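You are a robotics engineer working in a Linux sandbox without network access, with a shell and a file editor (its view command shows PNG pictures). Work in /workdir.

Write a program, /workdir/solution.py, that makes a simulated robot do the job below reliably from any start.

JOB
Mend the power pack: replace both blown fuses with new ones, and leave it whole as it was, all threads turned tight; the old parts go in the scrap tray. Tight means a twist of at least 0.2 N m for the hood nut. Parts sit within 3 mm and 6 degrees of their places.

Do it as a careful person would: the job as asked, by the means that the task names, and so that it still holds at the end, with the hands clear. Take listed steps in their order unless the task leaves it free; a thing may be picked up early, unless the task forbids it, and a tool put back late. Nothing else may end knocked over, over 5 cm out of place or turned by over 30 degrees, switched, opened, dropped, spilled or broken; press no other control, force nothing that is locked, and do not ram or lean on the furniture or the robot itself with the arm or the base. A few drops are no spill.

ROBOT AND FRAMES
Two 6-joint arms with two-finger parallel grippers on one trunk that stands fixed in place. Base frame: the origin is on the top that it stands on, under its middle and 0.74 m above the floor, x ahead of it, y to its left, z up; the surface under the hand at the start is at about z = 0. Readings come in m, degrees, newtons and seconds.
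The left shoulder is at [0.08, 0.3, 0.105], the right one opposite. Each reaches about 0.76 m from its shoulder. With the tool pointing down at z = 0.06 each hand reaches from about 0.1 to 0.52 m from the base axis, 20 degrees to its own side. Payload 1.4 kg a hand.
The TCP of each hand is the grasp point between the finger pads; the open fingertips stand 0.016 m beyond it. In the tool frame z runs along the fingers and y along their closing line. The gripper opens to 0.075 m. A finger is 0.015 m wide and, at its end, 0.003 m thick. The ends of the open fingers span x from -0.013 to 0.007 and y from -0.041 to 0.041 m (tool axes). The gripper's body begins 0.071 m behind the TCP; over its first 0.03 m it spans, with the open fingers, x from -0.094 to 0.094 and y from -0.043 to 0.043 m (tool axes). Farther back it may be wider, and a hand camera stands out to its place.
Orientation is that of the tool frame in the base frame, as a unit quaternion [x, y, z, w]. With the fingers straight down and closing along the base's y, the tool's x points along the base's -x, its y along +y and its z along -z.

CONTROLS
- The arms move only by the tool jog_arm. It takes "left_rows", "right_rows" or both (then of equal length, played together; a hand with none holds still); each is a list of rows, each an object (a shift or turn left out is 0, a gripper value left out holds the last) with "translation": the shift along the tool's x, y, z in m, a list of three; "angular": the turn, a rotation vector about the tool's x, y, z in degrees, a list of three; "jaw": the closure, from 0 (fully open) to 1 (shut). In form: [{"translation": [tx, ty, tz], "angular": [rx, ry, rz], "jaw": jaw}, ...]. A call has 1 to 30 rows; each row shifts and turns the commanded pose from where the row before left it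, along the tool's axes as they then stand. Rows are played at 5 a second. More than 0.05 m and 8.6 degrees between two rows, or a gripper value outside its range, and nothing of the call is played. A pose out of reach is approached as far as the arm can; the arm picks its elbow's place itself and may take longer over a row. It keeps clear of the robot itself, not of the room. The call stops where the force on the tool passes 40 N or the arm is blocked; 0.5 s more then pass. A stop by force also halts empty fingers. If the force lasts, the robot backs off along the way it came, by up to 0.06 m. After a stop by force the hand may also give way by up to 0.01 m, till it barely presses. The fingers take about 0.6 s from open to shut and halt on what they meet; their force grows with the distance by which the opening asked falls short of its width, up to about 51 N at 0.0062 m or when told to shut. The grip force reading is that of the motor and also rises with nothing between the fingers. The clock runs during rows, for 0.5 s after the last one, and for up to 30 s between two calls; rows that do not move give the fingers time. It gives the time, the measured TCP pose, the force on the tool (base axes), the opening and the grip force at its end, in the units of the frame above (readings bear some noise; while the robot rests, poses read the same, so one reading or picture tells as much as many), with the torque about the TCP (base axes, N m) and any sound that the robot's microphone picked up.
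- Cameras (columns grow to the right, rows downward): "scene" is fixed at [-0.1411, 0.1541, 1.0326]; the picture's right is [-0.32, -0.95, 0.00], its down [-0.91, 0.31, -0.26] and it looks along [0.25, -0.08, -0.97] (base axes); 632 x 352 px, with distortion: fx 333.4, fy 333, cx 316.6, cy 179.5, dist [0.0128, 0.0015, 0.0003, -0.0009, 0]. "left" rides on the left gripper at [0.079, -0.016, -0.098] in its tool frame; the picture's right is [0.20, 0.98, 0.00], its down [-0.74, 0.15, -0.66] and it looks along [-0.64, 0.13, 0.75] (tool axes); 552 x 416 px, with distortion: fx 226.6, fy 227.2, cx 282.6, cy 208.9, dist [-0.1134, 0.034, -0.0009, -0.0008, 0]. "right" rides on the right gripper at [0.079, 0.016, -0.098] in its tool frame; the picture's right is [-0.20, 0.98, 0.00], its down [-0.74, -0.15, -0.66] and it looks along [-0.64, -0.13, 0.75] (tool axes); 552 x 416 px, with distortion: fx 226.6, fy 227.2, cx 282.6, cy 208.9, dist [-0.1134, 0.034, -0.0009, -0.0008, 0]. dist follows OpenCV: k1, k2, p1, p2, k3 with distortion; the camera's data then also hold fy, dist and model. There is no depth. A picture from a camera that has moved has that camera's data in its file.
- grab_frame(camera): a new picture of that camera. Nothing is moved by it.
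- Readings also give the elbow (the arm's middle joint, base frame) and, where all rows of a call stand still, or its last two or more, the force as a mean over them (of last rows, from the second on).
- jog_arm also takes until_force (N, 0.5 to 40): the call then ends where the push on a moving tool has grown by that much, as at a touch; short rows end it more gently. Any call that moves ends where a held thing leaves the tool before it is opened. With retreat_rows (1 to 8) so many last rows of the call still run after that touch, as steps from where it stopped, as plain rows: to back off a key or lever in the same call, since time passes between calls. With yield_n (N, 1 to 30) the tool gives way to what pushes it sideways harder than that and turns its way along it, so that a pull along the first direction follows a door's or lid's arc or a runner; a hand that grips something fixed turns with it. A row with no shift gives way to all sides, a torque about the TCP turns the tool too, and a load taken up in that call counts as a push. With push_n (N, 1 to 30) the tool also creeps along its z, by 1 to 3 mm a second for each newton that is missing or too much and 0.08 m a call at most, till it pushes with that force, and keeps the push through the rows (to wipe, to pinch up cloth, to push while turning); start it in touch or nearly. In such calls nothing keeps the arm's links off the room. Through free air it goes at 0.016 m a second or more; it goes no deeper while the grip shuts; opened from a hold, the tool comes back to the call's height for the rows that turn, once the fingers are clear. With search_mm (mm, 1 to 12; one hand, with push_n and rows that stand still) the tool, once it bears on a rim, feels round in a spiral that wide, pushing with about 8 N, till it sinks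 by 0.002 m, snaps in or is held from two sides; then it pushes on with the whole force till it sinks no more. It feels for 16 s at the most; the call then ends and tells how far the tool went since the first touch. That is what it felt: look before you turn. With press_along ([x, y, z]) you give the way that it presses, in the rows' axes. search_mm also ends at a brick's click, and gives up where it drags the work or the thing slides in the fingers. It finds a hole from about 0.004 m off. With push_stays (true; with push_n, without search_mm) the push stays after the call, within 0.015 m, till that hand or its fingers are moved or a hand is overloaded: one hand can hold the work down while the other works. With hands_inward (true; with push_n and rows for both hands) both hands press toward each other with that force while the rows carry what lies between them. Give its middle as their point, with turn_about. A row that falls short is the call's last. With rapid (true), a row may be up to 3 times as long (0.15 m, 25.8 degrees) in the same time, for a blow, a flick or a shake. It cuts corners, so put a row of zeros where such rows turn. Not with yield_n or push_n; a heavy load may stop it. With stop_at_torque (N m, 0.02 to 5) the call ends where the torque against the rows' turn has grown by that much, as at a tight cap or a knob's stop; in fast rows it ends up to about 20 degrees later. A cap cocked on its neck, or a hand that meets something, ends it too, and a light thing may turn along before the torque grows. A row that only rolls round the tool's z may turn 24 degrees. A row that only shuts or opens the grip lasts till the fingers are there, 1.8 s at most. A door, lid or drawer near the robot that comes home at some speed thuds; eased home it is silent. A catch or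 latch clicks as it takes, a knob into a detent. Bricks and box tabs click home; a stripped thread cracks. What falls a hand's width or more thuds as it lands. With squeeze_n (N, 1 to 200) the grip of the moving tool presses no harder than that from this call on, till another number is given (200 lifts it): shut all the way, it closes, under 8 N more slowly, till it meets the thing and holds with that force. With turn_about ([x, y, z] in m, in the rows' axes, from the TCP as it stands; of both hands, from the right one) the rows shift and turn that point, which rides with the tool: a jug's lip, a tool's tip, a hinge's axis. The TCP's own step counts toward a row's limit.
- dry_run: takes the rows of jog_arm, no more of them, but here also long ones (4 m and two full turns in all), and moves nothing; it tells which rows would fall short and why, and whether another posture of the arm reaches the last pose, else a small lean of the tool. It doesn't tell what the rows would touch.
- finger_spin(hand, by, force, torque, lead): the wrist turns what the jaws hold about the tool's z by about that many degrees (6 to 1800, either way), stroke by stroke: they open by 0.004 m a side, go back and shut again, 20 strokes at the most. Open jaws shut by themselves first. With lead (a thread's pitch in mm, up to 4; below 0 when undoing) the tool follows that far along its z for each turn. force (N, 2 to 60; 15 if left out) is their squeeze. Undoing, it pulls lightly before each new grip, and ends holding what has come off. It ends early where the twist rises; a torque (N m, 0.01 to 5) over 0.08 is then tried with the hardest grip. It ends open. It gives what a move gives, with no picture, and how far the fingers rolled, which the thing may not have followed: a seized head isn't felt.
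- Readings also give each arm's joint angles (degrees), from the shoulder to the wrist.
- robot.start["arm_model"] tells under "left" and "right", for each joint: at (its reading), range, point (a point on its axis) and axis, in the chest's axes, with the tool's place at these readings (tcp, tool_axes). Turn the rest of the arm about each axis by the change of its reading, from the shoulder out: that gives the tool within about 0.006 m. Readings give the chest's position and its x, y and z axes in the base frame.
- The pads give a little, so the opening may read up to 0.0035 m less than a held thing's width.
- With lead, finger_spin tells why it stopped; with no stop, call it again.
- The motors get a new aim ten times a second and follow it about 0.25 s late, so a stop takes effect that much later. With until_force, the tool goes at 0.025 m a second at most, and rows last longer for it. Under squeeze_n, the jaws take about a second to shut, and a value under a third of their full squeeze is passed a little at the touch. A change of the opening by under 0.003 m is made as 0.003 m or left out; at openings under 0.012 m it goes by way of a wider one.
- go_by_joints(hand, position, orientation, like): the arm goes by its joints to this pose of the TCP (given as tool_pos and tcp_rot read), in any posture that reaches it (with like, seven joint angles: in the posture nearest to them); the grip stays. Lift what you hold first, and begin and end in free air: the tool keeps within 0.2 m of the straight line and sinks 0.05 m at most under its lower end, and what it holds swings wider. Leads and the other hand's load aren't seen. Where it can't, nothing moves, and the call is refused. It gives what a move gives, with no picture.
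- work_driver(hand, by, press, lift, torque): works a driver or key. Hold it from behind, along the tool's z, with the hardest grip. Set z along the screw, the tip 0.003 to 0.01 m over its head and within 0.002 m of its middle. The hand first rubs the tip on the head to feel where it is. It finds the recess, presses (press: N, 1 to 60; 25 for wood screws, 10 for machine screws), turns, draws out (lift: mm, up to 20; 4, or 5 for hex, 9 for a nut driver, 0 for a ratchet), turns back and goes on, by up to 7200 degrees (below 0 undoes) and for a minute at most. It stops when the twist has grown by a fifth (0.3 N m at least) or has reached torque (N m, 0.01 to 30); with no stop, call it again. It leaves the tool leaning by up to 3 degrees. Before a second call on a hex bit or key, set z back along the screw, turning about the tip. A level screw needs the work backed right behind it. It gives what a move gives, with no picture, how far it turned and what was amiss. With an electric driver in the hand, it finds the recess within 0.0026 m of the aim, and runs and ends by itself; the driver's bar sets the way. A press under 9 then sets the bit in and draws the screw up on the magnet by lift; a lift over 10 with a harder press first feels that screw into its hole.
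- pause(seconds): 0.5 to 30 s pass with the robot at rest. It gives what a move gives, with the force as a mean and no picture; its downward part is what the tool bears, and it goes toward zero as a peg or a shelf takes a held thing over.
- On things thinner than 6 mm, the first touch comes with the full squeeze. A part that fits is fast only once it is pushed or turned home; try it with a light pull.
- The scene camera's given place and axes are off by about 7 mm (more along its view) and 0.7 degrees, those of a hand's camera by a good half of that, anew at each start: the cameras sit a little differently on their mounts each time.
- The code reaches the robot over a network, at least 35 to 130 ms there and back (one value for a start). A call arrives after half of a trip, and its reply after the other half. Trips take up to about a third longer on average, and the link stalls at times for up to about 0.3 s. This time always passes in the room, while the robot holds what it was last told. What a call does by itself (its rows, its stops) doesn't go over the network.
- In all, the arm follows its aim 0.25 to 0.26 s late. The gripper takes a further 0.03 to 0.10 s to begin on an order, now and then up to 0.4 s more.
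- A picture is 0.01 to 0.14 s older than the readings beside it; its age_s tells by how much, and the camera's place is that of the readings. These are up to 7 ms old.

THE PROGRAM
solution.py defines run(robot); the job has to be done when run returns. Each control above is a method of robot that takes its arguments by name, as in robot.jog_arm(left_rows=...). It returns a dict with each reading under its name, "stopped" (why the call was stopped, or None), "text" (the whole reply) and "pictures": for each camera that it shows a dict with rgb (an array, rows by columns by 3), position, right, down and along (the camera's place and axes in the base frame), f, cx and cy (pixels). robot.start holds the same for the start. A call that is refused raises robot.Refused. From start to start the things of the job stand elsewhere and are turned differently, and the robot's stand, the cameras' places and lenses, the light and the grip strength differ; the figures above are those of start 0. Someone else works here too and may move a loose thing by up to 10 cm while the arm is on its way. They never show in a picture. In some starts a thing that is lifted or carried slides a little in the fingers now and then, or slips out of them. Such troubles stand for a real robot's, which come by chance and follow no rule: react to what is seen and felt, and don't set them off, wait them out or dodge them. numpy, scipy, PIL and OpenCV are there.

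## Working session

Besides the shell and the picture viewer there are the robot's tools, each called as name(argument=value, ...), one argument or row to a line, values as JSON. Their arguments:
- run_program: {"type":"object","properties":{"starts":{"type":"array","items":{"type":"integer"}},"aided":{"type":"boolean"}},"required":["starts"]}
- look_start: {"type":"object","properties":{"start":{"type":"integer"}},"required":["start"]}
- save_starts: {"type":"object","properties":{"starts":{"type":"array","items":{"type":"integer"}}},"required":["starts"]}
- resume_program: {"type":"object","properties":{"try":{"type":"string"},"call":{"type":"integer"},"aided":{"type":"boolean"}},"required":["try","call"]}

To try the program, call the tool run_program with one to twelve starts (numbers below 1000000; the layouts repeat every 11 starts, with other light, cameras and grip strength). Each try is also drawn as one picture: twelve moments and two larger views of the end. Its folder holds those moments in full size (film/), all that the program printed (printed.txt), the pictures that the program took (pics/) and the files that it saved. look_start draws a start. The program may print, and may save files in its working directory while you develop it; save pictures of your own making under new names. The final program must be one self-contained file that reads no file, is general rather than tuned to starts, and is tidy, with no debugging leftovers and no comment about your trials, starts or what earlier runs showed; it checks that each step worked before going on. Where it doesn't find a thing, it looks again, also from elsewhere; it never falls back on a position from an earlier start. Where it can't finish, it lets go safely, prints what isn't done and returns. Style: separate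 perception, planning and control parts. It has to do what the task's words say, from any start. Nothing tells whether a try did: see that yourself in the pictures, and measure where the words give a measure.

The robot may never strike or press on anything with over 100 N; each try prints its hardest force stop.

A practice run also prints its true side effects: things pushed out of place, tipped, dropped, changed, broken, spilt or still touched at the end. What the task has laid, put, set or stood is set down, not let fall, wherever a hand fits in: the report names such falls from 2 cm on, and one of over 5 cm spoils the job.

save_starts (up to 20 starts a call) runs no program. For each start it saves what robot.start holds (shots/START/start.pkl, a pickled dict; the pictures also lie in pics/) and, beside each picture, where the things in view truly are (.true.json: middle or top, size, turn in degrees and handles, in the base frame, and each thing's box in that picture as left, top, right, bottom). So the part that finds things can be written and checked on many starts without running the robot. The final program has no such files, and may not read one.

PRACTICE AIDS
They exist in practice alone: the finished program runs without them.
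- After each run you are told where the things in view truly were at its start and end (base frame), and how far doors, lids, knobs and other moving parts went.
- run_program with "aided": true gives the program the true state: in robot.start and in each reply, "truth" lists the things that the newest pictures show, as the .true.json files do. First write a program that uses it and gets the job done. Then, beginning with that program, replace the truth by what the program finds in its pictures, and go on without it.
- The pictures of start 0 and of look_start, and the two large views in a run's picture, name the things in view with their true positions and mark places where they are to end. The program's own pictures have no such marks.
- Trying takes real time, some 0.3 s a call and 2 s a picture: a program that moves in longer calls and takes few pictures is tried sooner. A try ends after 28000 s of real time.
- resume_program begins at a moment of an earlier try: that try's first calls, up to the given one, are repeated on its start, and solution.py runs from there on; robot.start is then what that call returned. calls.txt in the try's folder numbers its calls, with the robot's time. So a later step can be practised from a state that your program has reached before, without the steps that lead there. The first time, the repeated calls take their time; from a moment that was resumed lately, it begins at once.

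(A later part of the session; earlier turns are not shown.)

```bash
cd /workdir/src; wc -l p*.py; diff -r /workdir/backup/src_058 /workdir/src -x '*.pyc' -x __pycache__ -x main.py | head -400
```

```text
    20 p0_head.py
   274 p1_geometry.py
   794 p2_perception.py
   403 p3_planning.py
   375 p4_control.py
   538 p5_job.py
  2404 total
diff -r -x '*.pyc' -x __pycache__ -x main.py /workdir/backup/src_058/p1_geometry.py /workdir/src/p1_geometry.py
181c181
< TRAY_HALF, TRAY_FLOOR, TRAY_RIM = np.array([0.065, 0.05]), 0.004, 0.022
---
> TRAY_HALF, TRAY_FLOOR, TRAY_RIM, TRAY_WALL = np.array([0.065, 0.05]), 0.004, 0.022, 0.003
diff -r -x '*.pyc' -x __pycache__ -x main.py /workdir/backup/src_058/p2_perception.py /workdir/src/p2_perception.py
603c603
<     spots: list = field(default_factory=list)  # where it has been set down
---
>     spots: list = field(default_factory=list)  # where a hand has come down with it
624,625c624,626
<     def obstacles(self, without=(), floor=0.0):
<         """All that a hand working on a surface at this height has to keep off."""
---
>     def obstacles(self, without=(), floor=0.0, tray_wall=(0.006, 0.0)):
>         """All that a hand working on a surface at this height has to keep off.
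>         The tray's wall is taken to reach so far inward and outward from its outer face."""
632,636c633,635
<             for axis, side in itertools.product((0, 1), (1, -1)):
<                 wall = TRAY_HALF.copy()
<                 wall[axis] = 0.003
<                 middle = np.eye(3)[axis] * side * (TRAY_HALF[axis] - 0.003)
<                 found.append(block(self.tray @ frame(middle), wall, 0, TRAY_RIM))
---
>             inner, outer = TRAY_HALF - tray_wall[0], TRAY_HALF + tray_wall[1]
>             for tray, corner in itertools.product((self.tray, self.tray @ HALF_TURN), np.diag(inner + outer) - outer):
>                 found.append(box(tray, (*corner, -0.02), (*outer, TRAY_RIM)))
639,640c638
<             if floor < REST_BASE / 2:
<                 found.append(block(self.rest, REST_HALF, 0, REST_BASE))
---
>             found.append(block(self.rest, REST_HALF, 0, REST_BASE))
645c643,649
<         return found + [part for thing in things for part in boxes_of(thing)]
---
>         found += [part for thing in things for part in boxes_of(thing)]
>         return [obstacle for obstacle in found if corners_of(obstacle)[:, 2].max() > floor + 0.005]
> 
>     def around(self, thing):
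>         """The obstacles to grasping a loose thing. Neither finger may be on the other side of the tray's wall."""
>         tray_wall = (TRAY_WALL, 0.015) if thing.place == "tray" else (0.02, 0.0)
>         return self.obstacles([thing], thing.pose[2, 3] - HEIGHT_AT_REST[thing.kind], tray_wall)
698,700c702,708
<         if found:
<             self.note(thing, *max(found, key=itemgetter(0))[1:])
<         return bool(found)
---
>         if not found:
>             return False
>         _, pose, kind, surface = max(found, key=itemgetter(0))
>         if surface == "tray":  # it slides at the lightest touch
>             self.sees_tray(views)
>         self.note(thing, pose, kind, surface)
>         return True
diff -r -x '*.pyc' -x __pycache__ -x main.py /workdir/backup/src_058/p3_planning.py /workdir/src/p3_planning.py
233c233
<             return self.lean == TURNING_LEANS[0] and (kind in FLAT_NUTS or self.yaw == 0)
---
>             return self.lean == TURNING_LEANS[0] and self.offset == 0 and (kind in FLAT_NUTS or self.yaw == 0)
246c246,248
<         return [Grasp(2 * NUT_RADIUS, 0.008, yaw, lean) for yaw in range(0, 360, 20) for lean in leans]
---
>         in_corner = itertools.product(range(0, 360, 10), (0, 20, -20), (0.006, 0.01))
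>         return ([Grasp(2 * NUT_RADIUS, 0.008, yaw, lean) for yaw in range(0, 360, 20) for lean in leans]
>                 + [Grasp(2 * NUT_RADIUS, 0.003, yaw, lean, 0, offset) for yaw, lean, offset in in_corner])
281c283
<     obstacles = world.obstacles(without=[thing], floor=thing.pose[2, 3] - HEIGHT_AT_REST[thing.kind])
---
>     obstacles = world.around(thing)
diff -r -x '*.pyc' -x __pycache__ -x main.py /workdir/backup/src_058/p4_control.py /workdir/src/p4_control.py
193c193
<     if not width - 0.004 < arm.opening < width + 0.0015:
---
>     if not width - 0.004 < arm.opening < width + 0.0003:
diff -r -x '*.pyc' -x __pycache__ -x main.py /workdir/backup/src_058/p5_job.py /workdir/src/p5_job.py
91a92
>         self.get_clear()
289c290
<             if self.close_in(arm, grasp, thing, 0.006 + 0.003 * failures):
---
>             if self.close_in(arm, grasp, thing, (0.001 if thing.place == "tray" else 0.006) + 0.003 * failures):
324a326
>         thing.spots.append(tool @ arm.hold)
331d332
<         thing.spots.append(thing.pose)
Only in /workdir/src: x_corner.py
```

```bash
cd /workdir/src; cat p3_planning.py
```

```text
# ======================================================================================
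# Planning: which grasp to take, where to set things down and which way to go
# ======================================================================================

TRAVEL_HEIGHTS = (0.11, 0.15, 0.175, 0.2, 0.24)
JOINT_SLACK = 4.0
ROOM = 0.02  # the distance that a way should keep from everything


@functools.cache
def hand_points(opening):
    """Points over the hand, in the tool frame."""
    outlines = [finger_outline(z, opening) for z in (FINGERTIP, 0.006, -0.004, -0.014, -0.025, -0.035, -0.05)]
    finger = np.vstack([np.vstack([outline, (outline + np.roll(outline, 1, 0)) / 2]) for outline in outlines])
    half = opening / 2 + 0.02
    return np.vstack([finger, finger * [1, -1, 1],
                      lattice((-0.094, -half, -0.055), (0.007, half, -0.055), 0.013),  # the fingers' slides
                      lattice((-0.094, -0.043, -0.071), (0.007, 0.043, -0.071), 0.015),  # the body
                      lattice((0.07, -0.03, -0.122), (0.097, 0.03, -0.095), 0.03),  # the camera
                      lattice((-0.07, -0.025, -0.22), (-0.018, 0.025, -0.1), 0.052)])  # the wrist


def underside(thing):
    """Points over the underside of a thing, in its own frame."""
    to_box, half = boxes_of(Thing(thing.kind))[0]
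    return apply(inverse(to_box), lattice(-half, half * [1, 1, -1], 0.013))


WRIST_MOTOR = lattice((0.04, -0.025, -0.025), (0.1, 0.025, 0.025), 0.06)
UPPER_ARM_RADIUS, TRUNK_MARGIN = 0.048, 0.006


def rooms_at(kinematics, poses, points, obstacles):
    """For each tool pose, the hand's distance from each obstacle and from each part of the robot itself."""
    def hand(joints):
        shoulders, elbows, wrists, tools = zip(*map(kinematics.skeleton, joints))
        cloud = [np.vstack([apply(tool, points), apply(wrist, WRIST_MOTOR)]) for tool, wrist in zip(tools, wrists)]
        return np.array(cloud), np.array(shoulders)[:, None], np.array(elbows)[:, None]

    true = np.array([kinematics.joints(pose) for pose in poses])
    cloud = hand(true)[0]
    rooms = [*distances_to(cloud, obstacles), *(distance_to_rod(cloud, *rod) - TRUNK_MARGIN for rod in TRUNK)]
    # The robot guards itself by its readings. Those are known exactly, so a third of the room will do.
    cloud, shoulders, elbows = hand(true - kinematics.offsets)
    rooms += [3 * distance_to_rod(cloud, *rod) for rod in (*TRUNK, (shoulders, elbows, UPPER_ARM_RADIUS))]
    return np.min(rooms, axis=2).T


def within_reach(kinematics, pose):
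    """The pose with the fingers leant outward by as little as the joints need, or None."""
    across = heading(kinematics.bearing(pose) - 90)
    leant = (turned(pose, lean * across) for lean in range(0, 41, 4))
    return next((candidate for candidate in leant if kinematics.slack(candidate) >= JOINT_SLACK), None)


def joint_line(kinematics, first, last, step=0.03):
    """Poses from just after one set of joint angles up to another, along which all joints move evenly."""
    count = 1 + int(np.abs(last - first).max() / 10)
    while True:
        poses = [kinematics.forward(q) for q in np.linspace(first, last, count + 1)]
        longest = max(max(distance_between(a, b) / step, angle_between(a, b) / 7.7) for a, b in zip(poses, poses[1:]))
        if longest <= 1:
            return poses[1:]
        count = int(count * longest) + 1


class WayFinder:
    """Finds ways for a hand that keep `room` from each obstacle, or as much as it has at the start or the goal."""

    JOINT_WEIGHTS = np.array([2, 2, 2, 1, 1, 0.7])
    chance = np.random.default_rng(0)

    def __init__(self, kinematics, start, goal, points, obstacles, room):
        self.kinematics, self.start, self.goal = kinematics, start, goal
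        self.rooms = functools.partial(rooms_at, kinematics, points=points, obstacles=obstacles)
        self.needed = np.minimum(room, self.rooms([start, goal]).min(0) - 0.001)
        self.step = 0.01 + room

    def ways(self, low):
        """The plain ways first, then detours; each after a lowered form of it if low ways are wanted."""
        plain = (way for way in self.plain_ways() if self.free_part(way) == len(way))
        for way in itertools.islice(itertools.chain(plain, iter(self.detour, None)), 5):
            yield from (self.lowered(way), way) if low else (way,)

    def line(self, first, last):
        return joint_line(self.kinematics, first, last, self.step)

    def free_part(self, poses):
        """How many of these poses have room before the first that hasn't."""
        for first in range(0, len(poses), 8):
            tight = (self.rooms(poses[first:first + 8]) < self.needed).any(1)
            if tight.any():
                return first + tight.argmax()
        return len(poses)

    def lifted(self, pose, height):
        return pose if pose[2, 3] >= height else within_reach(self.kinematics, shifted(pose, (height - pose[2, 3]) * Z))

    def plain_ways(self):
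        """Ways up, across and down."""
        kinematics, start, goal = self.kinematics, self.start, self.goal
        lowest = min(start[2, 3], goal[2, 3])
        for height in [lowest] + [height for height in TRAVEL_HEIGHTS if height > lowest + 0.005]:
            first, last = self.lifted(start, height), self.lifted(goal, height)
            if first is not None and last is not None:
                yield ((straight_line(start, first, self.step) if first is not start else [])
                       + self.line(kinematics.joints(first), kinematics.joints(last))
                       + (straight_line(last, goal, self.step) if last is not goal else []))

    def lowest_under(self, pose):
        """The height to which the hand can sink from a pose with full room, and not below both ends of the way."""
        depth = max(0.0, pose[2, 3] - min(self.start[2, 3], self.goal[2, 3]))
        sunk = [pose] + straight_line(pose, shifted(pose, -depth * Z), 0.01)
        rooms, slacks = self.rooms(sunk), np.array([self.kinematics.slack(pose) for pose in sunk])
        free = (rooms >= np.minimum(ROOM, rooms[0])).all(1) & (slacks >= min(JOINT_SLACK, slacks[0]))
        return sunk[free.cumprod().sum() - 1][2, 3]

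    def lowered(self, way):
        """The way as near the ground as there is room for, so that what slips out of the fingers doesn't fall far."""
        heights = np.array([self.start[2, 3], *map(self.lowest_under, way[:-1]), self.goal[2, 3]])
        arch = np.minimum(np.maximum.accumulate(heights)[2:], np.maximum.accumulate(heights[::-1])[::-1][:-2])
        poses = [shifted(pose, min(0.0, height - pose[2, 3]) * Z) for pose, height in zip(way, arch)]
        legs = [(a, b) for a, b in zip([self.start] + poses, poses + [self.goal]) if not np.allclose(a, b)]
        return [pose for a, b in legs for pose in straight_line(a, b, self.step, 7.7)] or way

    def random_posture(self):
        kinematics, ends = self.kinematics, (self.start, self.goal)
        bearings = sorted(map(kinematics.bearing, ends))
        radius = max(0.26, *map(kinematics.radius, ends))
        height = min(TRAVEL_HEIGHTS[0], *(end[2, 3] for end in ends))
        low, high = (0.13, bearings[0] - 15, height, -110), (radius, bearings[1] + 15, TRAVEL_HEIGHTS[-1], 110)
        while True:
            out, bearing, up, spin = self.chance.uniform(low, high)
            pose = within_reach(kinematics, pointing_down(kinematics.polar(out, bearing, up), bearing + spin))
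            if pose is not None:
                return kinematics.joints(pose)

    def grow(self, tree, target):
        """Extends a tree, a list of chains of postures from its root, toward a posture as far as there is room."""
        tips = np.array([chain[-1] for chain in tree])
        chain = tree[np.linalg.norm((tips - target) * self.JOINT_WEIGHTS, axis=1).argmin()]
        poses = self.line(chain[-1], target)
        postures = np.linspace(chain[-1], target, len(poses) + 1)[1:1 + self.free_part(poses)]
        tree += [chain + [posture] for posture in postures[::-2]]
        return chain + list(postures[-1:])

    def detour(self):
        """Grows a tree from either end till the two meet. None if they don't."""
        ends = (self.start, self.goal)
        trees = [[[self.kinematics.joints(end)]] for end in ends]
        for (tree, end), height in itertools.product(zip(trees, ends), TRAVEL_HEIGHTS):
            if (above := self.lifted(end, height)) is not None:
                self.grow(tree, self.kinematics.joints(above))
        for leading in [0, 1] * 90:
            chains = {leading: self.grow(trees[leading], self.random_posture())}
            chains[1 - leading] = self.grow(trees[1 - leading], chains[leading][-1])
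            if np.allclose(chains[0][-1], chains[1][-1]):
                return self.shortened(chains[0] + chains[1][-2::-1])
        return None

    def shortened(self, postures):
        """The way through these postures, leaving out those that can be passed by."""
        way = []
        while len(postures) > 1:
            for index in range(len(postures) - 1, 0, -1):
                line = self.line(postures[0], postures[index])
                if index == 1 or self.free_part(line) == len(line):
                    break
            postures, way = postures[index:], way + line
        return way


def backed_off(kinematics, tool, distance):
    """The pose this far back along the fingers."""
    return within_reach(kinematics, tool @ frame(-distance * Z))


def room_to_work(kinematics, tool, points, obstacles):
    """The room that the hand has at a pose and on the last of its way there; -1 if it is out of reach."""
    if kinematics.slack(tool) < JOINT_SLACK + 2:
        return -1.0
    approach = [tool] + [backed_off(kinematics, tool, distance) for distance in (0.025, 0.05)]
    return -1.0 if any(pose is None for pose in approach) else rooms_at(kinematics, approach, points, obstacles).min()


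HOOD_LEAN = 16  # without it the wrist couldn't lift the hood clear of the studs
HOOD_GRIP_HEIGHT = HANDLE_TOP - 0.005
TURNING_LEANS = (-30, 45)  # as far as the table lets the hand lean; a nut tips the rest of a quarter turn by itself


@dataclass(frozen=True)
class Grasp:
    """How the hand stands to a thing: turned about the vertical, leant about the jaws' line and rolled across it."""
    width: float  # of the thing between the pads
    gap: float  # beside each open finger
    yaw: float
    lean: float = 0.0
    roll: float = 0.0
    offset: float = 0.0  # of the fingers from the thing's middle, away from the hand's camera

    @property
    def opening(self):
        return self.width + 2 * self.gap

    @property
    def standoff(self):
        """How much higher than planned the hand stops when its lower fingertip meets the surface."""
        return (self.opening / 2 + 0.0025) * np.sin(np.radians(abs(self.roll)))

    def tool(self, thing):
        """The tool's pose for this grasp of the thing where it is."""
        yaw = yaw_of(thing.pose) + self.yaw
        rotation = turn(yaw * Z) @ turn(self.roll * X) @ turn(-self.lean * Y) @ FINGERS_DOWN
        if thing.kind == "hood":
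            return frame(apply(thing.pose, HOOD_GRIP_HEIGHT * Z), rotation) @ frame(0.004 * X)
        along_pads = -0.001 + 0.007 * np.sin(np.radians(self.lean))
        between_pads = np.array([along_pads, 0, FINGERTIP - HEIGHT_AT_REST[thing.kind]])
        return frame(thing.pose[:3, 3] + self.offset * heading(yaw) - rotation @ between_pads, rotation)

    def hold(self, thing, tool):
        """The thing's pose in the tool frame once the fingers have shut on it and squared it up."""
        seen = inverse(tool) @ thing.pose
        pitch = np.degrees(np.arctan2(-seen[0, 2], -seen[2, 2]))
        yaw = 90 * round(self.yaw / 90)
        spin = 0 if thing.kind in FLAT_NUTS else -(yaw % 180) if thing.kind in FUSES else 180 - yaw
        return frame(seen[:3, 3] * [1, 0, 1], turn(pitch * Y) @ turn(180 * X) @ turn(spin * Z))

    def is_square(self, kind):
        """Whether the thing can be mounted straight from this grasp, or a nut that lies wrong be turned."""
        if kind == "hood":
            return self.lean == HOOD_LEAN and self.yaw == 0
        if kind in NUTS[1:]:
            return self.lean == TURNING_LEANS[0] and self.offset == 0 and (kind in FLAT_NUTS or self.yaw == 0)
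        return self.lean == self.offset == 0 and (kind == "nut" or self.yaw % 180 == 0 and abs(self.roll) <= 10)


HOOD_GRASP = Grasp(HANDLE_WIDTH, 0.012, 0, HOOD_LEAN)
REGRASP_COST = 20  # of a grasp after which the thing has to be set down and taken again


def grasp_choices(kind):
    leans, rolls = (0, 10, -10, 20, -20, 30, -30, 40), (0, 10, -10, 20, -20)
    if kind == "hood":
        return [replace(HOOD_GRASP, yaw=yaw, lean=lean * HOOD_LEAN) for yaw in (0, 180) for lean in (-1, 0, 1, 2)]
    if kind in FLAT_NUTS:
        in_corner = itertools.product(range(0, 360, 10), (0, 20, -20), (0.006, 0.01))
        return ([Grasp(2 * NUT_RADIUS, 0.008, yaw, lean) for yaw in range(0, 360, 20) for lean in leans]
                + [Grasp(2 * NUT_RADIUS, 0.003, yaw, lean, 0, offset) for yaw, lean, offset in in_corner])
    if kind == "nut on edge":
        return [Grasp(NUT_HEIGHT if yaw % 180 else 2 * NUT_RADIUS, 0.008, yaw, lean)
                for yaw in range(0, 360, 90) for lean in leans]
    ways = [(0.007, 0, 0), (0.004, 0, 0), (0.008, 18, 0), (0.008, -18, 0)]
    ways += [(0.006, 0, offset) for offset in (-0.014, -0.007, 0.007, 0.014)]
    across = [Grasp(2 * FUSE_RADIUS, gap, flip + askew, lean, roll, offset)
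              for flip in (0, 180) for lean in leans for roll in rolls for gap, askew, offset in ways]
    return across + [Grasp(FUSE_LENGTH, 0.005, yaw, lean, 0, offset)
                     for yaw in (90, 270) for lean in (*leans, 45) for offset in (0, 0.003, 0.0055, -0.0055, -0.008)]


def is_screened(thing, tool, obstacles):
    """Whether an obstacle hides a thing from the camera of a hand that comes down to this pose."""
    sight = np.linspace(thing.pose[:3, 3], apply(tool, CAMERA - 0.03 * Z), 16)
    return distance_to(sight[2:], obstacles).min() < 0.004


def grasp_cost(kinematics, thing, grasp, obstacles):
    """How poor a grasp is. Places aren't known exactly, so one that seems to graze something is a last resort."""
    tool = grasp.tool(thing)
    room = room_to_work(kinematics, tool, hand_points(grasp.opening), obstacles)
    if room < -0.004:
        return np.inf
    q, radius = kinematics.joints(tool), kinematics.radius(tool)
    askew = 0 if thing.kind in FLAT_NUTS else abs(wrapped(grasp.yaw, 90))
    cramped = 60 * max(0.0, 1 - room / 0.012) + 1e4 * max(0.0, 0.001 - room) + 5e3 * max(0.0, 0.007 - grasp.gap)
    crooked = 0.3 * abs(grasp.lean) + 0.7 * abs(grasp.roll) + 0.6 * askew + 1e3 * abs(grasp.offset)
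    strained = 0.05 * abs(q[5]) + 2 * max(0.0, q[2] - 146) + 800 * max(0.0, radius - 0.26) ** 2
    blind = thing.kind != "hood" and is_screened(thing, tool, obstacles)
    return cramped + crooked + strained + 40 * blind + REGRASP_COST * (not grasp.is_square(thing.kind))


def plan_grasps(world, thing, arms):
    """The possible ways to take a loose thing, as (cost, kinematics, grasp)."""
    obstacles = world.around(thing)
    plans = [(grasp_cost(kinematics, thing, grasp, obstacles), kinematics, grasp)
             for kinematics in arms for grasp in grasp_choices(thing.kind)]
    return [plan for plan in plans if plan[0] < np.inf]


def facing(kinematics, pose):
    """The pose, or the same turned half round, whichever has its x toward the arm's foot."""
    return aligned(pose, level((0, 0, 0), kinematics.bearing(pose) + 180))


def plan_set_downs(world, kinematics, thing, hold, opening, places):
    """Tool poses that put the held thing at one of these (cost, pose) places, the best first."""
    points, obstacles = hand_points(opening), world.obstacles(without=[thing])
    ranked = []
    for cost, place in places:
        tool = place @ inverse(hold)
        tool = shifted(tool, -min(0.0, apply(tool, points)[:, 2].min() - place[2, 3] + HEIGHT_AT_REST[thing.kind]) * Z)
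        room = room_to_work(kinematics, tool, points, obstacles)
        if room > 0:
            ranked.append((cost + 60 * max(0.0, 1 - room / ROOM) + 0.1 * abs(kinematics.joints(tool)[5]), tool))
    return [tool for _, tool in sorted(ranked, key=itemgetter(0))]


def inland(points):
    """How far points are from the table's edge."""
    return (TABLE_HALF - np.abs(points - TABLE_MIDDLE[:3, 3])[..., :2]).min(-1)


def table_places(world, thing, giver, taker, keep_free=()):
    """Places on the table where the giver can put a thing and the taker can grasp it squarely, as (cost, pose)."""
    spots = lattice((-0.06, -0.56, HEIGHT_AT_REST[thing.kind]), (0.4, 0.4, HEIGHT_AT_REST[thing.kind]), 0.02)
    radii = np.array([np.linalg.norm((spots - kinematics.base)[:, :2], axis=1) for kinematics in {giver, taker}])
    near = (radii.max(0) < 0.4) & (radii.min(0) > 0.14)
    spots = spots[near]
    way, *off_used = [np.linalg.norm((spots - pose[:3, 3])[:, :2], axis=1) for pose in (thing.pose, *thing.spots)]
    costs = 2000 * ((radii[:, near] - 0.21) ** 2).sum(0) + 50 * way + 40 * sum(off < 0.05 for off in off_used)
    if thing.kind != "hood":  # it could roll off the table if it fell
        costs += 150 * way + 100 * np.maximum(1 - inland(spots) / 0.2, 0)
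    obstacles, places = world.obstacles(without=[thing]) + list(keep_free), []
    for yaw in range(0, 360, 30):
        footprints = spots[:, None] + apply(level((0, 0, 0), yaw), underside(thing))
        off_trunk = distance_to_rod(footprints, *TRUNK[0])
        clear = np.min([distance_to(footprints, obstacles), off_trunk, inland(footprints)], (0, 2))
        bare = np.minimum(world.table.bare_around(footprints).min(1), clear)
        crowding = 100 * np.maximum(1 - bare / 0.08, 0) ** 2 + 150 * (bare < 0.01)
        free = clear > 0.01
        places += [(cost, level(spot, yaw)) for cost, spot in zip((costs + crowding)[free], spots[free])]
    square = [grasp for grasp in grasp_choices(thing.kind) if grasp.is_square(thing.kind) and not grasp.roll]
    good = ((cost, pose) for cost, pose in sorted(places, key=itemgetter(0))
            if any(grasp_cost(taker, Thing(thing.kind, pose), grasp, obstacles) < REGRASP_COST for grasp in square))
    return list(itertools.islice(good, 240))


def tray_places(world, thing):
    """Places in the tray for a blown fuse, as (cost, pose)."""
    obstacles, places = world.obstacles(without=[thing]), []
    for x, yaw in itertools.product((-0.022, 0, 0.022), range(0, 360, 30)):
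        pose = world.tray @ level((x, 0, TRAY_FLOOR + FUSE_RADIUS), yaw)
        clear = distance_to(apply(pose, FUSE_SHAPE[0]), obstacles).min()
        if clear > 0.004:
            places.append((10 * (x == 0) + 40 * max(0.0, 1 - clear / ROOM), pose))  # leaving room for the other one
    return places


def yaw_over_stud(kinematics, pack, stud):
    """A yaw of the hand askew to the pack, at which its camera sees the hood's slots past the fingers."""
    bearing = kinematics.bearing(stud)
    return bearing + wrapped(yaw_of(pack) + 45 - bearing, 90)


def feeling_round(*circles):
    """Level shifts at which to feel for a hole: none at first, then round circles given as (radius, count)."""
    return [np.zeros(3)] + [radius * heading(360 * i / count) for radius, count in circles for i in range(count)]


def stroke_range(kinematics, nut):
    """The lowest and the highest yaw to which the hand can turn about a nut at this point."""
    middle = kinematics.bearing(frame(nut))

    def fits(yaw):
        return kinematics.slack(pointing_down(nut + 0.015 * Z, yaw)) > JOINT_SLACK

    def swing(side):
        return next((by for by in range(0, 120, 5) if not fits(middle + side * (by + 10))), 120)

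    return middle - swing(-1), middle + swing(1)


# ---- where to look from --------------------------------------------------------------

LOOKOUT_HEIGHT = 0.16
HOME = (-15, 0.2, 0)  # the bearing toward the other arm, the radius and the hand's spin
TOUR = [HOME, (30, 0.21, 0), (105, 0.18, -65), (70, 0.21, 0), (70, 0.21, 90)]


def station(kinematics, bearing, radius, spin):
    position = kinematics.polar(radius, -kinematics.sign * bearing, LOOKOUT_HEIGHT)
    return within_reach(kinematics, pointing_down(position, -kinematics.sign * (bearing + spin)))


def pack_lookouts(kinematics, pack):
    """Poses over the nearer half of the pack that differ as much as they can."""
    stud = min((apply(pack, stud) for stud in STUDS), key=lambda point: np.linalg.norm(point - kinematics.base))
    for share, spin in ((0.5, 65), (1, 0), (0.5, -65)):
        at = levelled(shifted(pack, share * (stud - pack[:3, 3])), LOOKOUT_HEIGHT)
        yield within_reach(kinematics, pointing_down(at[:3, 3], kinematics.bearing(at) - kinematics.sign * spin))


def lookouts(arms, near):
    """(kinematics, pose) pairs from which to search the table, beginning near a pose."""
    rings = [(bearing, 0.19) for bearing in range(-60, 136, 32)] + [(bearing, 0.29) for bearing in range(36, 111, 24)]
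    pairs = [(kinematics, station(kinematics, bearing, radius, spin))
             for kinematics in arms for bearing, radius in rings for spin in (0, -75, 75)]
    pairs = [(kinematics, pose) for kinematics, pose in pairs if pose is not None]
    chosen = []
    while pairs:  # a pose like one that was used already comes later
        costs = [apart(pose, near) + 0.1 * sum(apart(pose, used) < 0.03 for _, used in chosen)
                 + 0.05 * (bool(chosen) and kinematics is not chosen[-1][0]) for kinematics, pose in pairs]
        chosen.append(pairs.pop(int(np.argmin(costs))))
        yield chosen[-1]
```

```bash
cd /workdir/src; cat p5_job.py
```

```text
# ======================================================================================
# The job
# ======================================================================================

ATTEMPTS, SEARCHES = 8, 3  # for one step
HOOD_LIFT, HOOD_CARRY = 0.063, 0.085  # to where it is just off the studs, and well clear of them
OBSTRUCTED = 0.0125  # a touch this far above a surface is not the surface
NUT_SEATS = [frame((*stud[:2], NUT_SEATED)) for stud in STUDS]
FUSE_SEATS = [frame(holder) for holder in HOLDERS]


class Job:
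    def __init__(self, robot):
        self.robot = robot
        self.arms = [Arm(robot, side) for side in ("left", "right")]
        self.hood = Thing("hood")
        self.nuts, self.blown, self.new = ([Thing(kind), Thing(kind)] for kind in ("nut", "blown fuse", "new fuse"))
        self.world = World(things=[self.hood, *self.nuts, *self.blown, *self.new])
        self.views = []  # of the first look round
        self.tours = 0

    def steps(self):
        """All that is to be done, as (what, how, with which thing)."""
        def twice(what, how, things):
            return [(what.format(which), how, thing) for which, thing in zip(("first", "second"), things)]

        return [("draw the hands back", self.draw_back),
                ("find the pack", self.find_pack),
                ("find the tray and the new fuses", self.map_table),
                *twice("take the {} nut off", self.remove_nut, self.nuts),
                ("take the hood off", self.open_pack),
                *twice("put the {} blown fuse in the tray", self.scrap_fuse, self.blown),
                *twice("fit the {} new fuse", self.fit_fuse, self.new),
                ("put the hood back", self.fit_hood),
                *twice("screw the {} nut tight", self.fit_nut, self.nuts)]

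    def attempt(self, what, how, *things):
        """Does one step, starting it afresh from wherever things are after a trouble. Returns whether it got done."""
        troubles = []
        while len(troubles) < ATTEMPTS and troubles.count(NotFound) < SEARCHES:
            try:
                if troubles:
                    self.get_clear()
                how(*things)
                return True
            except (Trouble, self.robot.Refused) as trouble:
                print(f"Trying to {what}: {trouble}.")
                troubles.append(type(trouble))
        return False

    # ---- moving ----------------------------------------------------------------------

    def arm_of(self, kinematics):
        return next(arm for arm in self.arms if arm.kinematics is kinematics)

    def arm_near(self, pose):
        return min(self.arms, key=lambda arm: arm.kinematics.radius(pose))

    def withdraw(self, arm):
        home = station(arm.kinematics, *HOME)
        if apart(arm.pose, home) > 0.03 and not arm.go(home, self.world):
            raise Trouble(f"the {arm.side} hand finds no way back")

    def try_to_go(self, arm, goal, opening=None, then=()):
        """Takes one hand to a goal, with the other one out of its way. Returns whether there was a way."""
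        if goal is None:
            return False
        self.withdraw(next(other for other in self.arms if other is not arm))
        return arm.go(goal, self.world, opening, then)

    def hover(self, arm, tool, height, opening=None):
        """Takes a hand to above a pose on the pack."""
        if not self.try_to_go(arm, within_reach(arm.kinematics, shifted(tool, height * Z)), opening):
            raise Trouble(f"the {arm.side} hand finds no way to the pack")

    def get_clear(self):
        """Lets go of what is mounted and lifts the hands out of where they were at work."""
        for arm in self.arms:
            arm.stop_pressing()
            if arm.is_shut and arm.held is None:
                arm.release(arm.opening + 0.012)
            height = HOOD_GRIP_HEIGHT + HOOD_CARRY if arm.held is self.hood else LOOKOUT_HEIGHT
            rise = min(HOOD_CARRY, height - arm.pose[2, 3])
            if rise > 0.01:
                arm.move(within_reach(arm.kinematics, shifted(arm.pose, rise * Z)), step=0.008)

    def draw_back(self):
        for arm in self.arms:
            arm.leave_start()

    def finish(self):
        self.get_clear()
        for arm in self.arms:
            if arm.held is not None:
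                self.park(arm)
            self.withdraw(arm)

    def let_go(self):
        """Lowers what is still held onto whatever is under it."""
        for arm in self.arms:
            if arm.held is not None:
                above_table = arm.held.pose[2, 3] - HEIGHT_AT_REST[arm.held.kind]
                arm.press(shifted(arm.pose, -(above_table + 0.007) * Z), until_force=6)
                arm.stop_pressing()
                arm.release(arm.opening + 0.012)
                arm.back_off(0.05)

    # ---- looking ---------------------------------------------------------------------

    def find_pack(self):
        """Looks round, finds the pack and measures the joints' offsets on it."""
        shots, sightings = [], []
        aside = (0, 12, -12, 22, -22)[self.tours % 5]
        self.tours += 1
        for arm, (bearing, radius, spin) in itertools.product(self.arms, TOUR):
            if self.try_to_go(arm, station(arm.kinematics, bearing + aside / 2, radius, spin - aside), FULL_OPENING):
                shots.append((arm, arm.read, arm.look()))
        pack = find_pack([view for _, _, view in shots])
        if pack is None:
            raise Trouble("the pack is not in sight")
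        self.note_closed_pack(pack)
        self.note_table([view for _, _, view in shots])
        for arm in reversed(self.arms):
            for pose in pack_lookouts(arm.kinematics, pack):
                if self.try_to_go(arm, pose):
                    shots.append((arm, arm.read, arm.look()))
                    hood = find_hood(shots[-1][2], pack, radius=0.05)
                    if hood is not None:
                        sightings.append((arm.kinematics, arm.read, inverse(hood) @ arm.pose))
            if sum(kinematics is arm.kinematics for kinematics, _, _ in sightings) < 2:
                raise Trouble(f"the {arm.side} camera doesn't make out the hood")
        self.note_closed_pack(calibrate_joints(sightings, pack))
        for arm, read, view in shots:
            view.pose = arm.kinematics.true_pose(read) @ arm.mount
        self.views = [view for _, _, view in shots]

    def note_closed_pack(self, pose):
        """Its front is taken to face the robot till it is open. The hood's x points away from the arm that lifts it."""
        world = self.world
        world.pack = aligned(pose, level((0, 0, 0), -90))
        world.mount(self.hood, inverse(world.pack) @ facing(self.arm_near(pose).kinematics, pose) @ HALF_TURN)
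        for nut, seat in zip(self.nuts, NUT_SEATS):
            world.mount(nut, seat)

    def note_table(self, views):
        world = self.world
        world.leaflet = None
        world.table = TableMap([view.behind(world.screens()) for view in views])
        world.leaflet = world.table.find_leaflet()

    def map_table(self):
        world = self.world
        self.note_table(self.views)
        score, rest = max((find_slab(view.behind(world.screens()), woodenness, REST_HALF, REST_BASE, view.eye, 0.2)
                           for view in self.views), key=itemgetter(0))
        world.rest = rest if score > 0.72 else None
        if not world.sees_tray(self.views):
            self.search(world.pack, "tray", world.sees_tray)
        for fuse in self.new:
            fuse.pose = world.pack
            if not world.sees(fuse, self.views):
                self.search_for(fuse)

    def search(self, near, what, sees):
        """Looks over the table with both hands' cameras, beginning near a pose, till a view shows what is sought."""
        for kinematics, pose in lookouts([arm.kinematics for arm in self.arms], near):
            arm = self.arm_of(kinematics)
            if self.try_to_go(arm, pose) and sees([arm.look()]):
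                return
        raise NotFound(f"the {what} is nowhere to be seen")

    def search_for(self, thing):
        world = self.world
        thing.place, thing.hints = None, []
        for seat in world.free_seats(FUSE_SEATS, thing) if thing.kind in FUSES and self.hood.place != "pack" else ():
            if apart(thing.pose, world.pack @ seat) < 0.06 and self.holder_is_filled(seat):
                thing.seat, thing.pose, thing.place = seat, world.pack @ seat, "clips"
                return
        try:
            self.search(thing.pose, thing.kind, lambda views: world.sees(thing, views))
        except NotFound:
            world.follow_hints(thing)
            raise

    def holder_is_filled(self, seat, arm=None):
        """Looks at a holder from above, or with this arm from where it is."""
        if arm is None:
            arm = self.arm_near(self.world.pack @ seat)
            self.hover(arm, ClipWork(arm, self.world.pack @ seat).tool(), 0.03, ClipWork.OPENING)
        view, pack = self.look_at_pack(arm)
        return shows_fuse(view, pack @ seat)

    def look_at_pack(self, arm):
        """A view, and the pack's pose as this arm has it in this posture. The hand stays where it is."""
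        world, known, start = self.world, self.world.pack, arm.pose
        for by in (0, 0.015 * Z, 0.02 * (Z + X), 0.02 * (Z - X)):
            if np.any(by):
                arm.move(within_reach(arm.kinematics, shifted(start, by)))
            view = arm.look()
            pose = world.sight_pack(view)
            if pose is None:
                pose = world.sight_pack(view, far=True)
            if pose is not None:
                break
        else:
            self.get_clear()
            self.search(known, "pack", lambda views: world.sight_pack(views[0], far=True) is not None)
            raise Trouble(f"the {arm.side} camera didn't make out the pack")
        if apart(pose, known) > 0.015:
            raise Trouble("the pack has been moved")
        if np.any(by):
            arm.move(start)
        return view, pose

    def slide_of_held(self, arm, view):
        """Measures where the held thing is in the fingers. Returns by how much that has changed."""
        thing = arm.held
        along_pads = np.abs(arm.hold[0, :3].round())
        if thing.kind == "hood":
            pose = find_hood(view, thing.pose, radius=0.015, turns=4)
            shows = pose is not None
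        elif thing.kind == "new fuse" and along_pads[0]:
            pose, shows = fit_rims(view, thing.pose)
        else:
            pose, share = best_fit(view, thing.kind, thing.pose, (*0.003 * along_pads, 0, 0, 0), along_pads)
            shows = share > 0.33
        if not shows:
            return np.inf
        slide = distance_between(pose, thing.pose)
        arm.carry(thing, inverse(arm.pose) @ pose, arm.is_square)
        return slide

    # ---- picking up and setting down -------------------------------------------------

    def approach(self, thing, arms):
        """Takes a hand to just short of a loose thing, for the best grasp that can be reached: if possible with one
        of these arms, and unlike those that have failed."""
        def cost_of(plan):
            cost, kinematics, grasp = plan
            return cost + 100 * (self.arm_of(kinematics) not in arms) + 8 * thing.tried.count((kinematics, grasp.yaw))

        plans = plan_grasps(self.world, thing, [arm.kinematics for arm in self.arms])
        for _ in range(min(len(plans), 40)):
            plans.sort(key=cost_of)
            _, kinematics, grasp = plans.pop(0)
            thing.tried.append((kinematics, grasp.yaw))
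            arm, tool = self.arm_of(kinematics), grasp.tool(thing)
            if self.try_to_go(arm, backed_off(kinematics, tool, 0.05), grasp.opening, then=[tool]):
                return arm, grasp
        thing.place = None
        raise Trouble(f"no hand gets at the {thing.kind}")

    def close_in(self, arm, grasp, thing, tolerance):
        """Comes down on a thing in stages, looking at each. Returns whether it is still where the grasp was planned."""
        planned, kind = thing.pose, thing.kind
        for distance in (0.025, 0.01, None):
            view = arm.look()
            if not self.world.sees(thing, [view], 0.13) and not self.world.hides(view, thing):
                thing.place = None
                return False
            moved = distance_between(planned, thing.pose) > tolerance or angle_between(planned, thing.pose) > 15
            if moved or thing.kind != kind:
                return False
            if distance is not None:
                arm.reach(grasp.tool(thing) @ frame(-distance * Z))
        return True

    def touch_down(self, arm, grasp, thing):
        """Feels for the surface under a thing, and moves the thing along its line of sight to the height felt."""
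        sight = apply(arm.pose, arm.mount[:3, 3]) - thing.pose[:3, 3]
        for again in (False, True, True):
            if again:
                arm.reach(shifted(grasp.tool(thing), (0.01 + grasp.standoff) * Z))
            rise = arm.touch(shifted(grasp.tool(thing), grasp.standoff * Z))
            thing.pose = shifted(thing.pose, sight * rise / sight[2])
            if abs(rise) < 0.003:
                break
        arm.settle(shifted(grasp.tool(thing), grasp.standoff * Z))

    def pick_up(self, thing, arms):
        """Picks up a loose thing, with one of these arms if they can. Returns the arm."""
        for failures in range(ATTEMPTS):
            if thing.place is None:
                self.search_for(thing)
            if thing.place == "pack":
                raise Trouble(f"the {thing.kind} sits on the pack")
            if thing.place == "clips":
                return self.pull_fuse(arms[0], thing)
            arm, grasp = self.approach(thing, arms)
            if self.close_in(arm, grasp, thing, (0.001 if thing.place == "tray" else 0.006) + 0.003 * failures):
                break
            arm.back_off(0.04)
        else:
            raise Trouble(f"the {thing.kind} isn't where it was seen")
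        if thing.kind == "hood":
            arm.move(grasp.tool(thing))
        else:
            self.touch_down(arm, grasp, thing)
            if grasp.roll:  # so that the hand sinks as its lower finger slides in
                arm.press(shifted(arm.pose, -(grasp.standoff + 0.002) * Z))
        self.take_hold(arm, grasp, thing)
        thing.tried.clear()
        arm.back_off(0.04)
        return arm

    def take_hold(self, arm, grasp, thing):
        arm.grip(NutWork.SQUEEZE if thing.kind in NUTS else 200)
        check_width(arm, grasp.width, thing.kind)
        arm.carry(thing, grasp.hold(thing, arm.pose), grasp.is_square(thing.kind))
        if thing.kind not in NUTS[1:]:
            self.slide_of_held(arm, arm.look())
        if thing.kind == "new fuse":
            arm.is_square &= ClipWork.suits(arm.hold)

    def set_down(self, arm, places, surface, still_there=lambda: True):
        """Sets the held thing down at the best of these places, unless a last look from above speaks against it."""
        thing, world = arm.held, self.world
        opening = arm.opening + 0.012
        for tool in plan_set_downs(world, arm.kinematics, thing, arm.hold, opening, places)[:30]:
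            if self.try_to_go(arm, backed_off(arm.kinematics, tool, 0.05), then=[tool]):
                break
        else:
            raise Trouble(f"there is no place for the {thing.kind}")
        if not still_there():
            return
        thing.spots.append(tool @ arm.hold)
        arm.move(shifted(tool, 0.012 * Z))
        if arm.touch(tool) > OBSTRUCTED:
            raise Trouble(f"something is in the way of the {thing.kind}")
        arm.press(shifted(arm.pose, 0.002 * Z))  # so that the fingers don't drag the surface along as they open
        arm.release(opening, surface)
        thing.pose = levelled(thing.pose, world.surfaces(thing.kind)[surface][0][2, 3])
        arm.back_off(0.05)
        if not world.sees(thing, [arm.look()], 0.13):
            self.search_for(thing)

    def park(self, arm, taker=None):
        """Sets the held thing down on the table, within reach of the arm that is to take it from there."""
        world, lifter = self.world, self.arm_near(self.world.pack).kinematics
        for_hood = table_places(world, self.hood, lifter, lifter)[:1] if self.hood.place == "pack" else []
        keep_free = [part for _, pose in for_hood for part in boxes_of(Thing("hood", pose))]
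        self.set_down(arm, table_places(world, arm.held, arm.kinematics, (taker or arm).kinematics, keep_free), "table")

    def turn_nut(self, arm):
        """Sets the held nut down with the hand leant the other way, a quarter turn nearer to upright."""
        nut = arm.held
        nut.kind = NUTS[NUTS.index(nut.kind) - 1]
        leant = Grasp(2 * NUT_RADIUS, 0, 0, TURNING_LEANS[1]).tool(Thing(nut.kind))
        arm.carry(nut, frame(arm.hold[:3, 3], leant[:3, :3].T), square=False)
        self.park(arm)

    def fetch(self, thing, arms, square=True):
        """Gets a loose thing into one of these hands, by way of the table if need be. Returns the arm."""
        for _ in range(ATTEMPTS):
            arm = next((arm for arm in self.arms if arm.held is thing), None) or self.pick_up(thing, arms)
            if arm.is_square and thing.kind in NUTS[1:]:
                self.turn_nut(arm)
            elif arm in arms and (arm.is_square or not square):
                return arm
            else:
                self.park(arm, arm if arm in arms else arms[0])
        raise Trouble(f"there is no good grasp of the {thing.kind}")

    def put_aside(self, thing, arm):
        for _ in range(ATTEMPTS):
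            if thing.place == "table":
                return
            self.park(self.fetch(thing, [arm], square=False))
        raise Trouble(f"the {thing.kind} doesn't stay on the table")

    # ---- taking the pack apart -------------------------------------------------------

    def remove_nut(self, nut):
        arm = self.arm_near(self.world.pack @ nut.seat)
        if nut.place == "pack":
            self.get_round_nut(arm, nut).undo()
            arm.back_off(0.02)
        self.put_aside(nut, arm)

    def get_round_nut(self, arm, nut):
        """Brings the open fingers down on both sides of a nut on its stud."""
        yaw = yaw_over_stud(arm.kinematics, self.world.pack, nut.pose)
        self.hover(arm, NutWork(arm, nut, nut.pose[:3, 3]).tool(yaw), 0.025, NutWork.OPENING)
        view, pack = self.look_at_pack(arm)
        pose, share = fit_shape(view, "nut", pack @ inverse(self.world.pack) @ nut.pose, ON_THE_LEVEL)
        if share < 0.4:
            nut.place = None
            raise Trouble("the nut isn't on its stud")
        nut.pose = levelled(pose, nut.pose[2, 3])
        work = NutWork(arm, nut, nut.pose[:3, 3])
        arm.move(work.tool(yaw, 0.002), step=0.008)
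        return work

    def remove_hood(self):
        """Ends with a look at the open pack from where the hood is held over it, and returns that."""
        hood, world = self.hood, self.world
        arm = self.arm_near(world.pack)
        if hood.place == "pack":
            self.hover(arm, HOOD_GRASP.tool(hood), 0.03, HOOD_GRASP.opening)
            hood.pose = self.look_at_pack(arm)[1] @ hood.seat
            arm.reach(HOOD_GRASP.tool(hood), tolerance=0.001)
            self.take_hold(arm, HOOD_GRASP, hood)
            arm.move(shifted(arm.pose, HOOD_LIFT * Z), step=0.007)
            arm.move(within_reach(arm.kinematics, shifted(arm.pose, (HOOD_CARRY - HOOD_LIFT) * Z)))
            self.slide_of_held(arm, arm.look())
        self.put_aside(hood, arm)
        self.hover(arm, HOOD_GRASP.tool(Thing("hood", world.pack @ hood.seat)), 0.045, FULL_OPENING)
        return self.look_at_pack(arm)

    def open_pack(self):
        """The clips tell which side is the pack's front."""
        view, pack = self.remove_hood()
        if clips_seen(view, pack @ HALF_TURN) > clips_seen(view, pack):
            self.world.turn_pack_round()
        for fuse, seat in zip(self.blown, FUSE_SEATS):
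            self.world.mount(fuse, seat)

    def scrap_fuse(self, fuse):
        world = self.world
        arm = self.arm_near(world.tray)
        if fuse.place == "pack":
            self.pull_fuse(arm, fuse)
        for _ in range(ATTEMPTS):
            if fuse.place == "tray":
                return
            self.fetch(fuse, [arm], square=False)
            self.set_down(arm, tray_places(world, fuse), "tray", lambda: self.tray_unmoved(arm))
        raise Trouble("the blown fuse doesn't get into the tray")

    def pull_fuse(self, arm, fuse):
        """Takes a fuse out of its clips, or off their tops. Returns the arm."""
        self.hover(arm, ClipWork(arm, fuse.pose).tool(), 0.03, ClipWork.OPENING)
        arm.reach(ClipWork(arm, self.look_at_pack(arm)[1] @ fuse.seat).tool(up=0.013))
        ClipWork(arm, self.look_at_pack(arm)[1] @ fuse.seat).pull(fuse)
        return arm

    def tray_unmoved(self, arm):
        known = self.world.tray
        if not self.world.sees_tray([arm.look()]):
            self.search(known, "tray", self.world.sees_tray)
            return False
        return apart(known, self.world.tray) < 0.008 and angle_between(known, self.world.tray) < 10

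    # ---- putting it together again ---------------------------------------------------

    def fit_fuse(self, fuse):
        world, arm = self.world, None
        if fuse.place != "pack":
            arm = self.fetch(fuse, self.arms)
            seats = world.free_seats(FUSE_SEATS, fuse)
            fuse.seat = min(seats, key=lambda seat: arm.kinematics.radius(world.pack @ seat))
            self.insert_fuse(arm, fuse)
        if not self.holder_is_filled(fuse.seat, arm):
            fuse.place = None
            raise Trouble("the new fuse isn't in its holder")

    def insert_fuse(self, arm, fuse):
        self.hover(arm, ClipWork(arm, self.world.pack @ fuse.seat).ready(), 0.02)
        for _ in range(2):
            view, pack = self.look_at_pack(arm)
            if 0.002 < self.slide_of_held(arm, view) < np.inf:
                arm.is_square = False
                raise Trouble("the fuse has slid in the fingers")
            work = ClipWork(arm, pack @ fuse.seat)
            arm.reach(work.ready())
        arm.is_square = False  # a push that fails twists it in the fingers
        work.push_in()
        arm.release(work.OPENING)
        self.world.mount(fuse, fuse.seat)
        arm.back_off(0.025)

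    def fit_hood(self):
        hood = self.hood
        arm = self.arm_near(self.world.pack)
        seat = self.remove_hood()[1] @ hood.seat
        seat = levelled(seat, seat[2, 3])
        self.fetch(hood, [arm])
        self.hover(arm, seat @ inverse(arm.hold), HOOD_CARRY)
        for aside in feeling_round((0.002, 6)):
            for height in (0.017,) if aside.any() else (HOOD_LIFT, 0.017):
                if self.slide_of_held(arm, arm.look()) == np.inf:
                    raise Trouble("the hood can't be made out in the fingers")
                tool = shifted(seat, aside) @ inverse(arm.hold)
                arm.reach(shifted(tool, height * Z))
            arm.press(shifted(tool, -0.004 * Z))
            if arm.pose[2, 3] < tool[2, 3] + 0.003:
                break
        else:
            raise Trouble("the hood doesn't go over the studs")
        arm.stop_pressing()
        arm.release(HOOD_GRASP.opening)
        self.world.mount(hood, hood.seat)
        arm.back_off(0.04)
        seen = self.look_at_pack(arm)[1]
        if seen[2, 3] - seat[2, 3] > 0.003 or tilt_of(seen) > 3:
            raise Trouble("the hood doesn't sit flat")

    def fit_nut(self, nut):
        arm = self.arm_near(self.world.pack @ nut.seat)
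        if nut.place == "pack":
            work = self.get_round_nut(arm, nut)
            work.regrip(work.high, work.SQUEEZE)
        else:
            work = self.set_on_stud(arm, nut)
        if not work.do_up():
            work.undo()
            raise Trouble("the nut jammed short of its seat")
        arm.back_off(0.025)

    def set_on_stud(self, arm, nut):
        world = self.world
        self.fetch(nut, [arm])
        seat = min(world.free_seats(NUT_SEATS, nut), key=lambda seat: apart(seat, nut.seat))
        on_stud = levelled(world.pack @ seat, NUT_FREE)
        tool = level(on_stud[:3, 3], yaw_over_stud(arm.kinematics, world.pack, on_stud) + 180) @ inverse(arm.hold)
        self.hover(arm, tool, 0.03)
        view, pack = self.look_at_pack(arm)
        if self.slide_of_held(arm, view) > 0.0012:
            arm.is_square = False
            raise Trouble("the nut has slid in the fingers")
        stud = levelled(seat, STUD_TOP)
        tip, share = fit_shape(view, "stud", pack @ stud, (0.0015, 0.0015, 0, 0, 0, 0), reaches=(3, 2, 1.5))
        stud = inverse(pack) @ tip if share > 0.4 else stud
        arm.move(shifted(tool, 0.012 * Z), step=0.008)
        tip = self.look_at_pack(arm)[1] @ stud
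        work = NutWork(arm, nut, tip[:3, 3] + (NUT_FREE - STUD_TOP) * Z)
        work.start_thread()
        return work


def run(robot):
    job = Job(robot)
    steps = job.steps()
    while steps and job.attempt(*steps[0]):
        steps.pop(0)
    if not job.attempt("get the hands clear", job.finish):
        job.attempt("let go", job.let_go)
    print("Not done: " + "; ".join(step[0] for step in steps) if steps else "The power pack is mended.")
```

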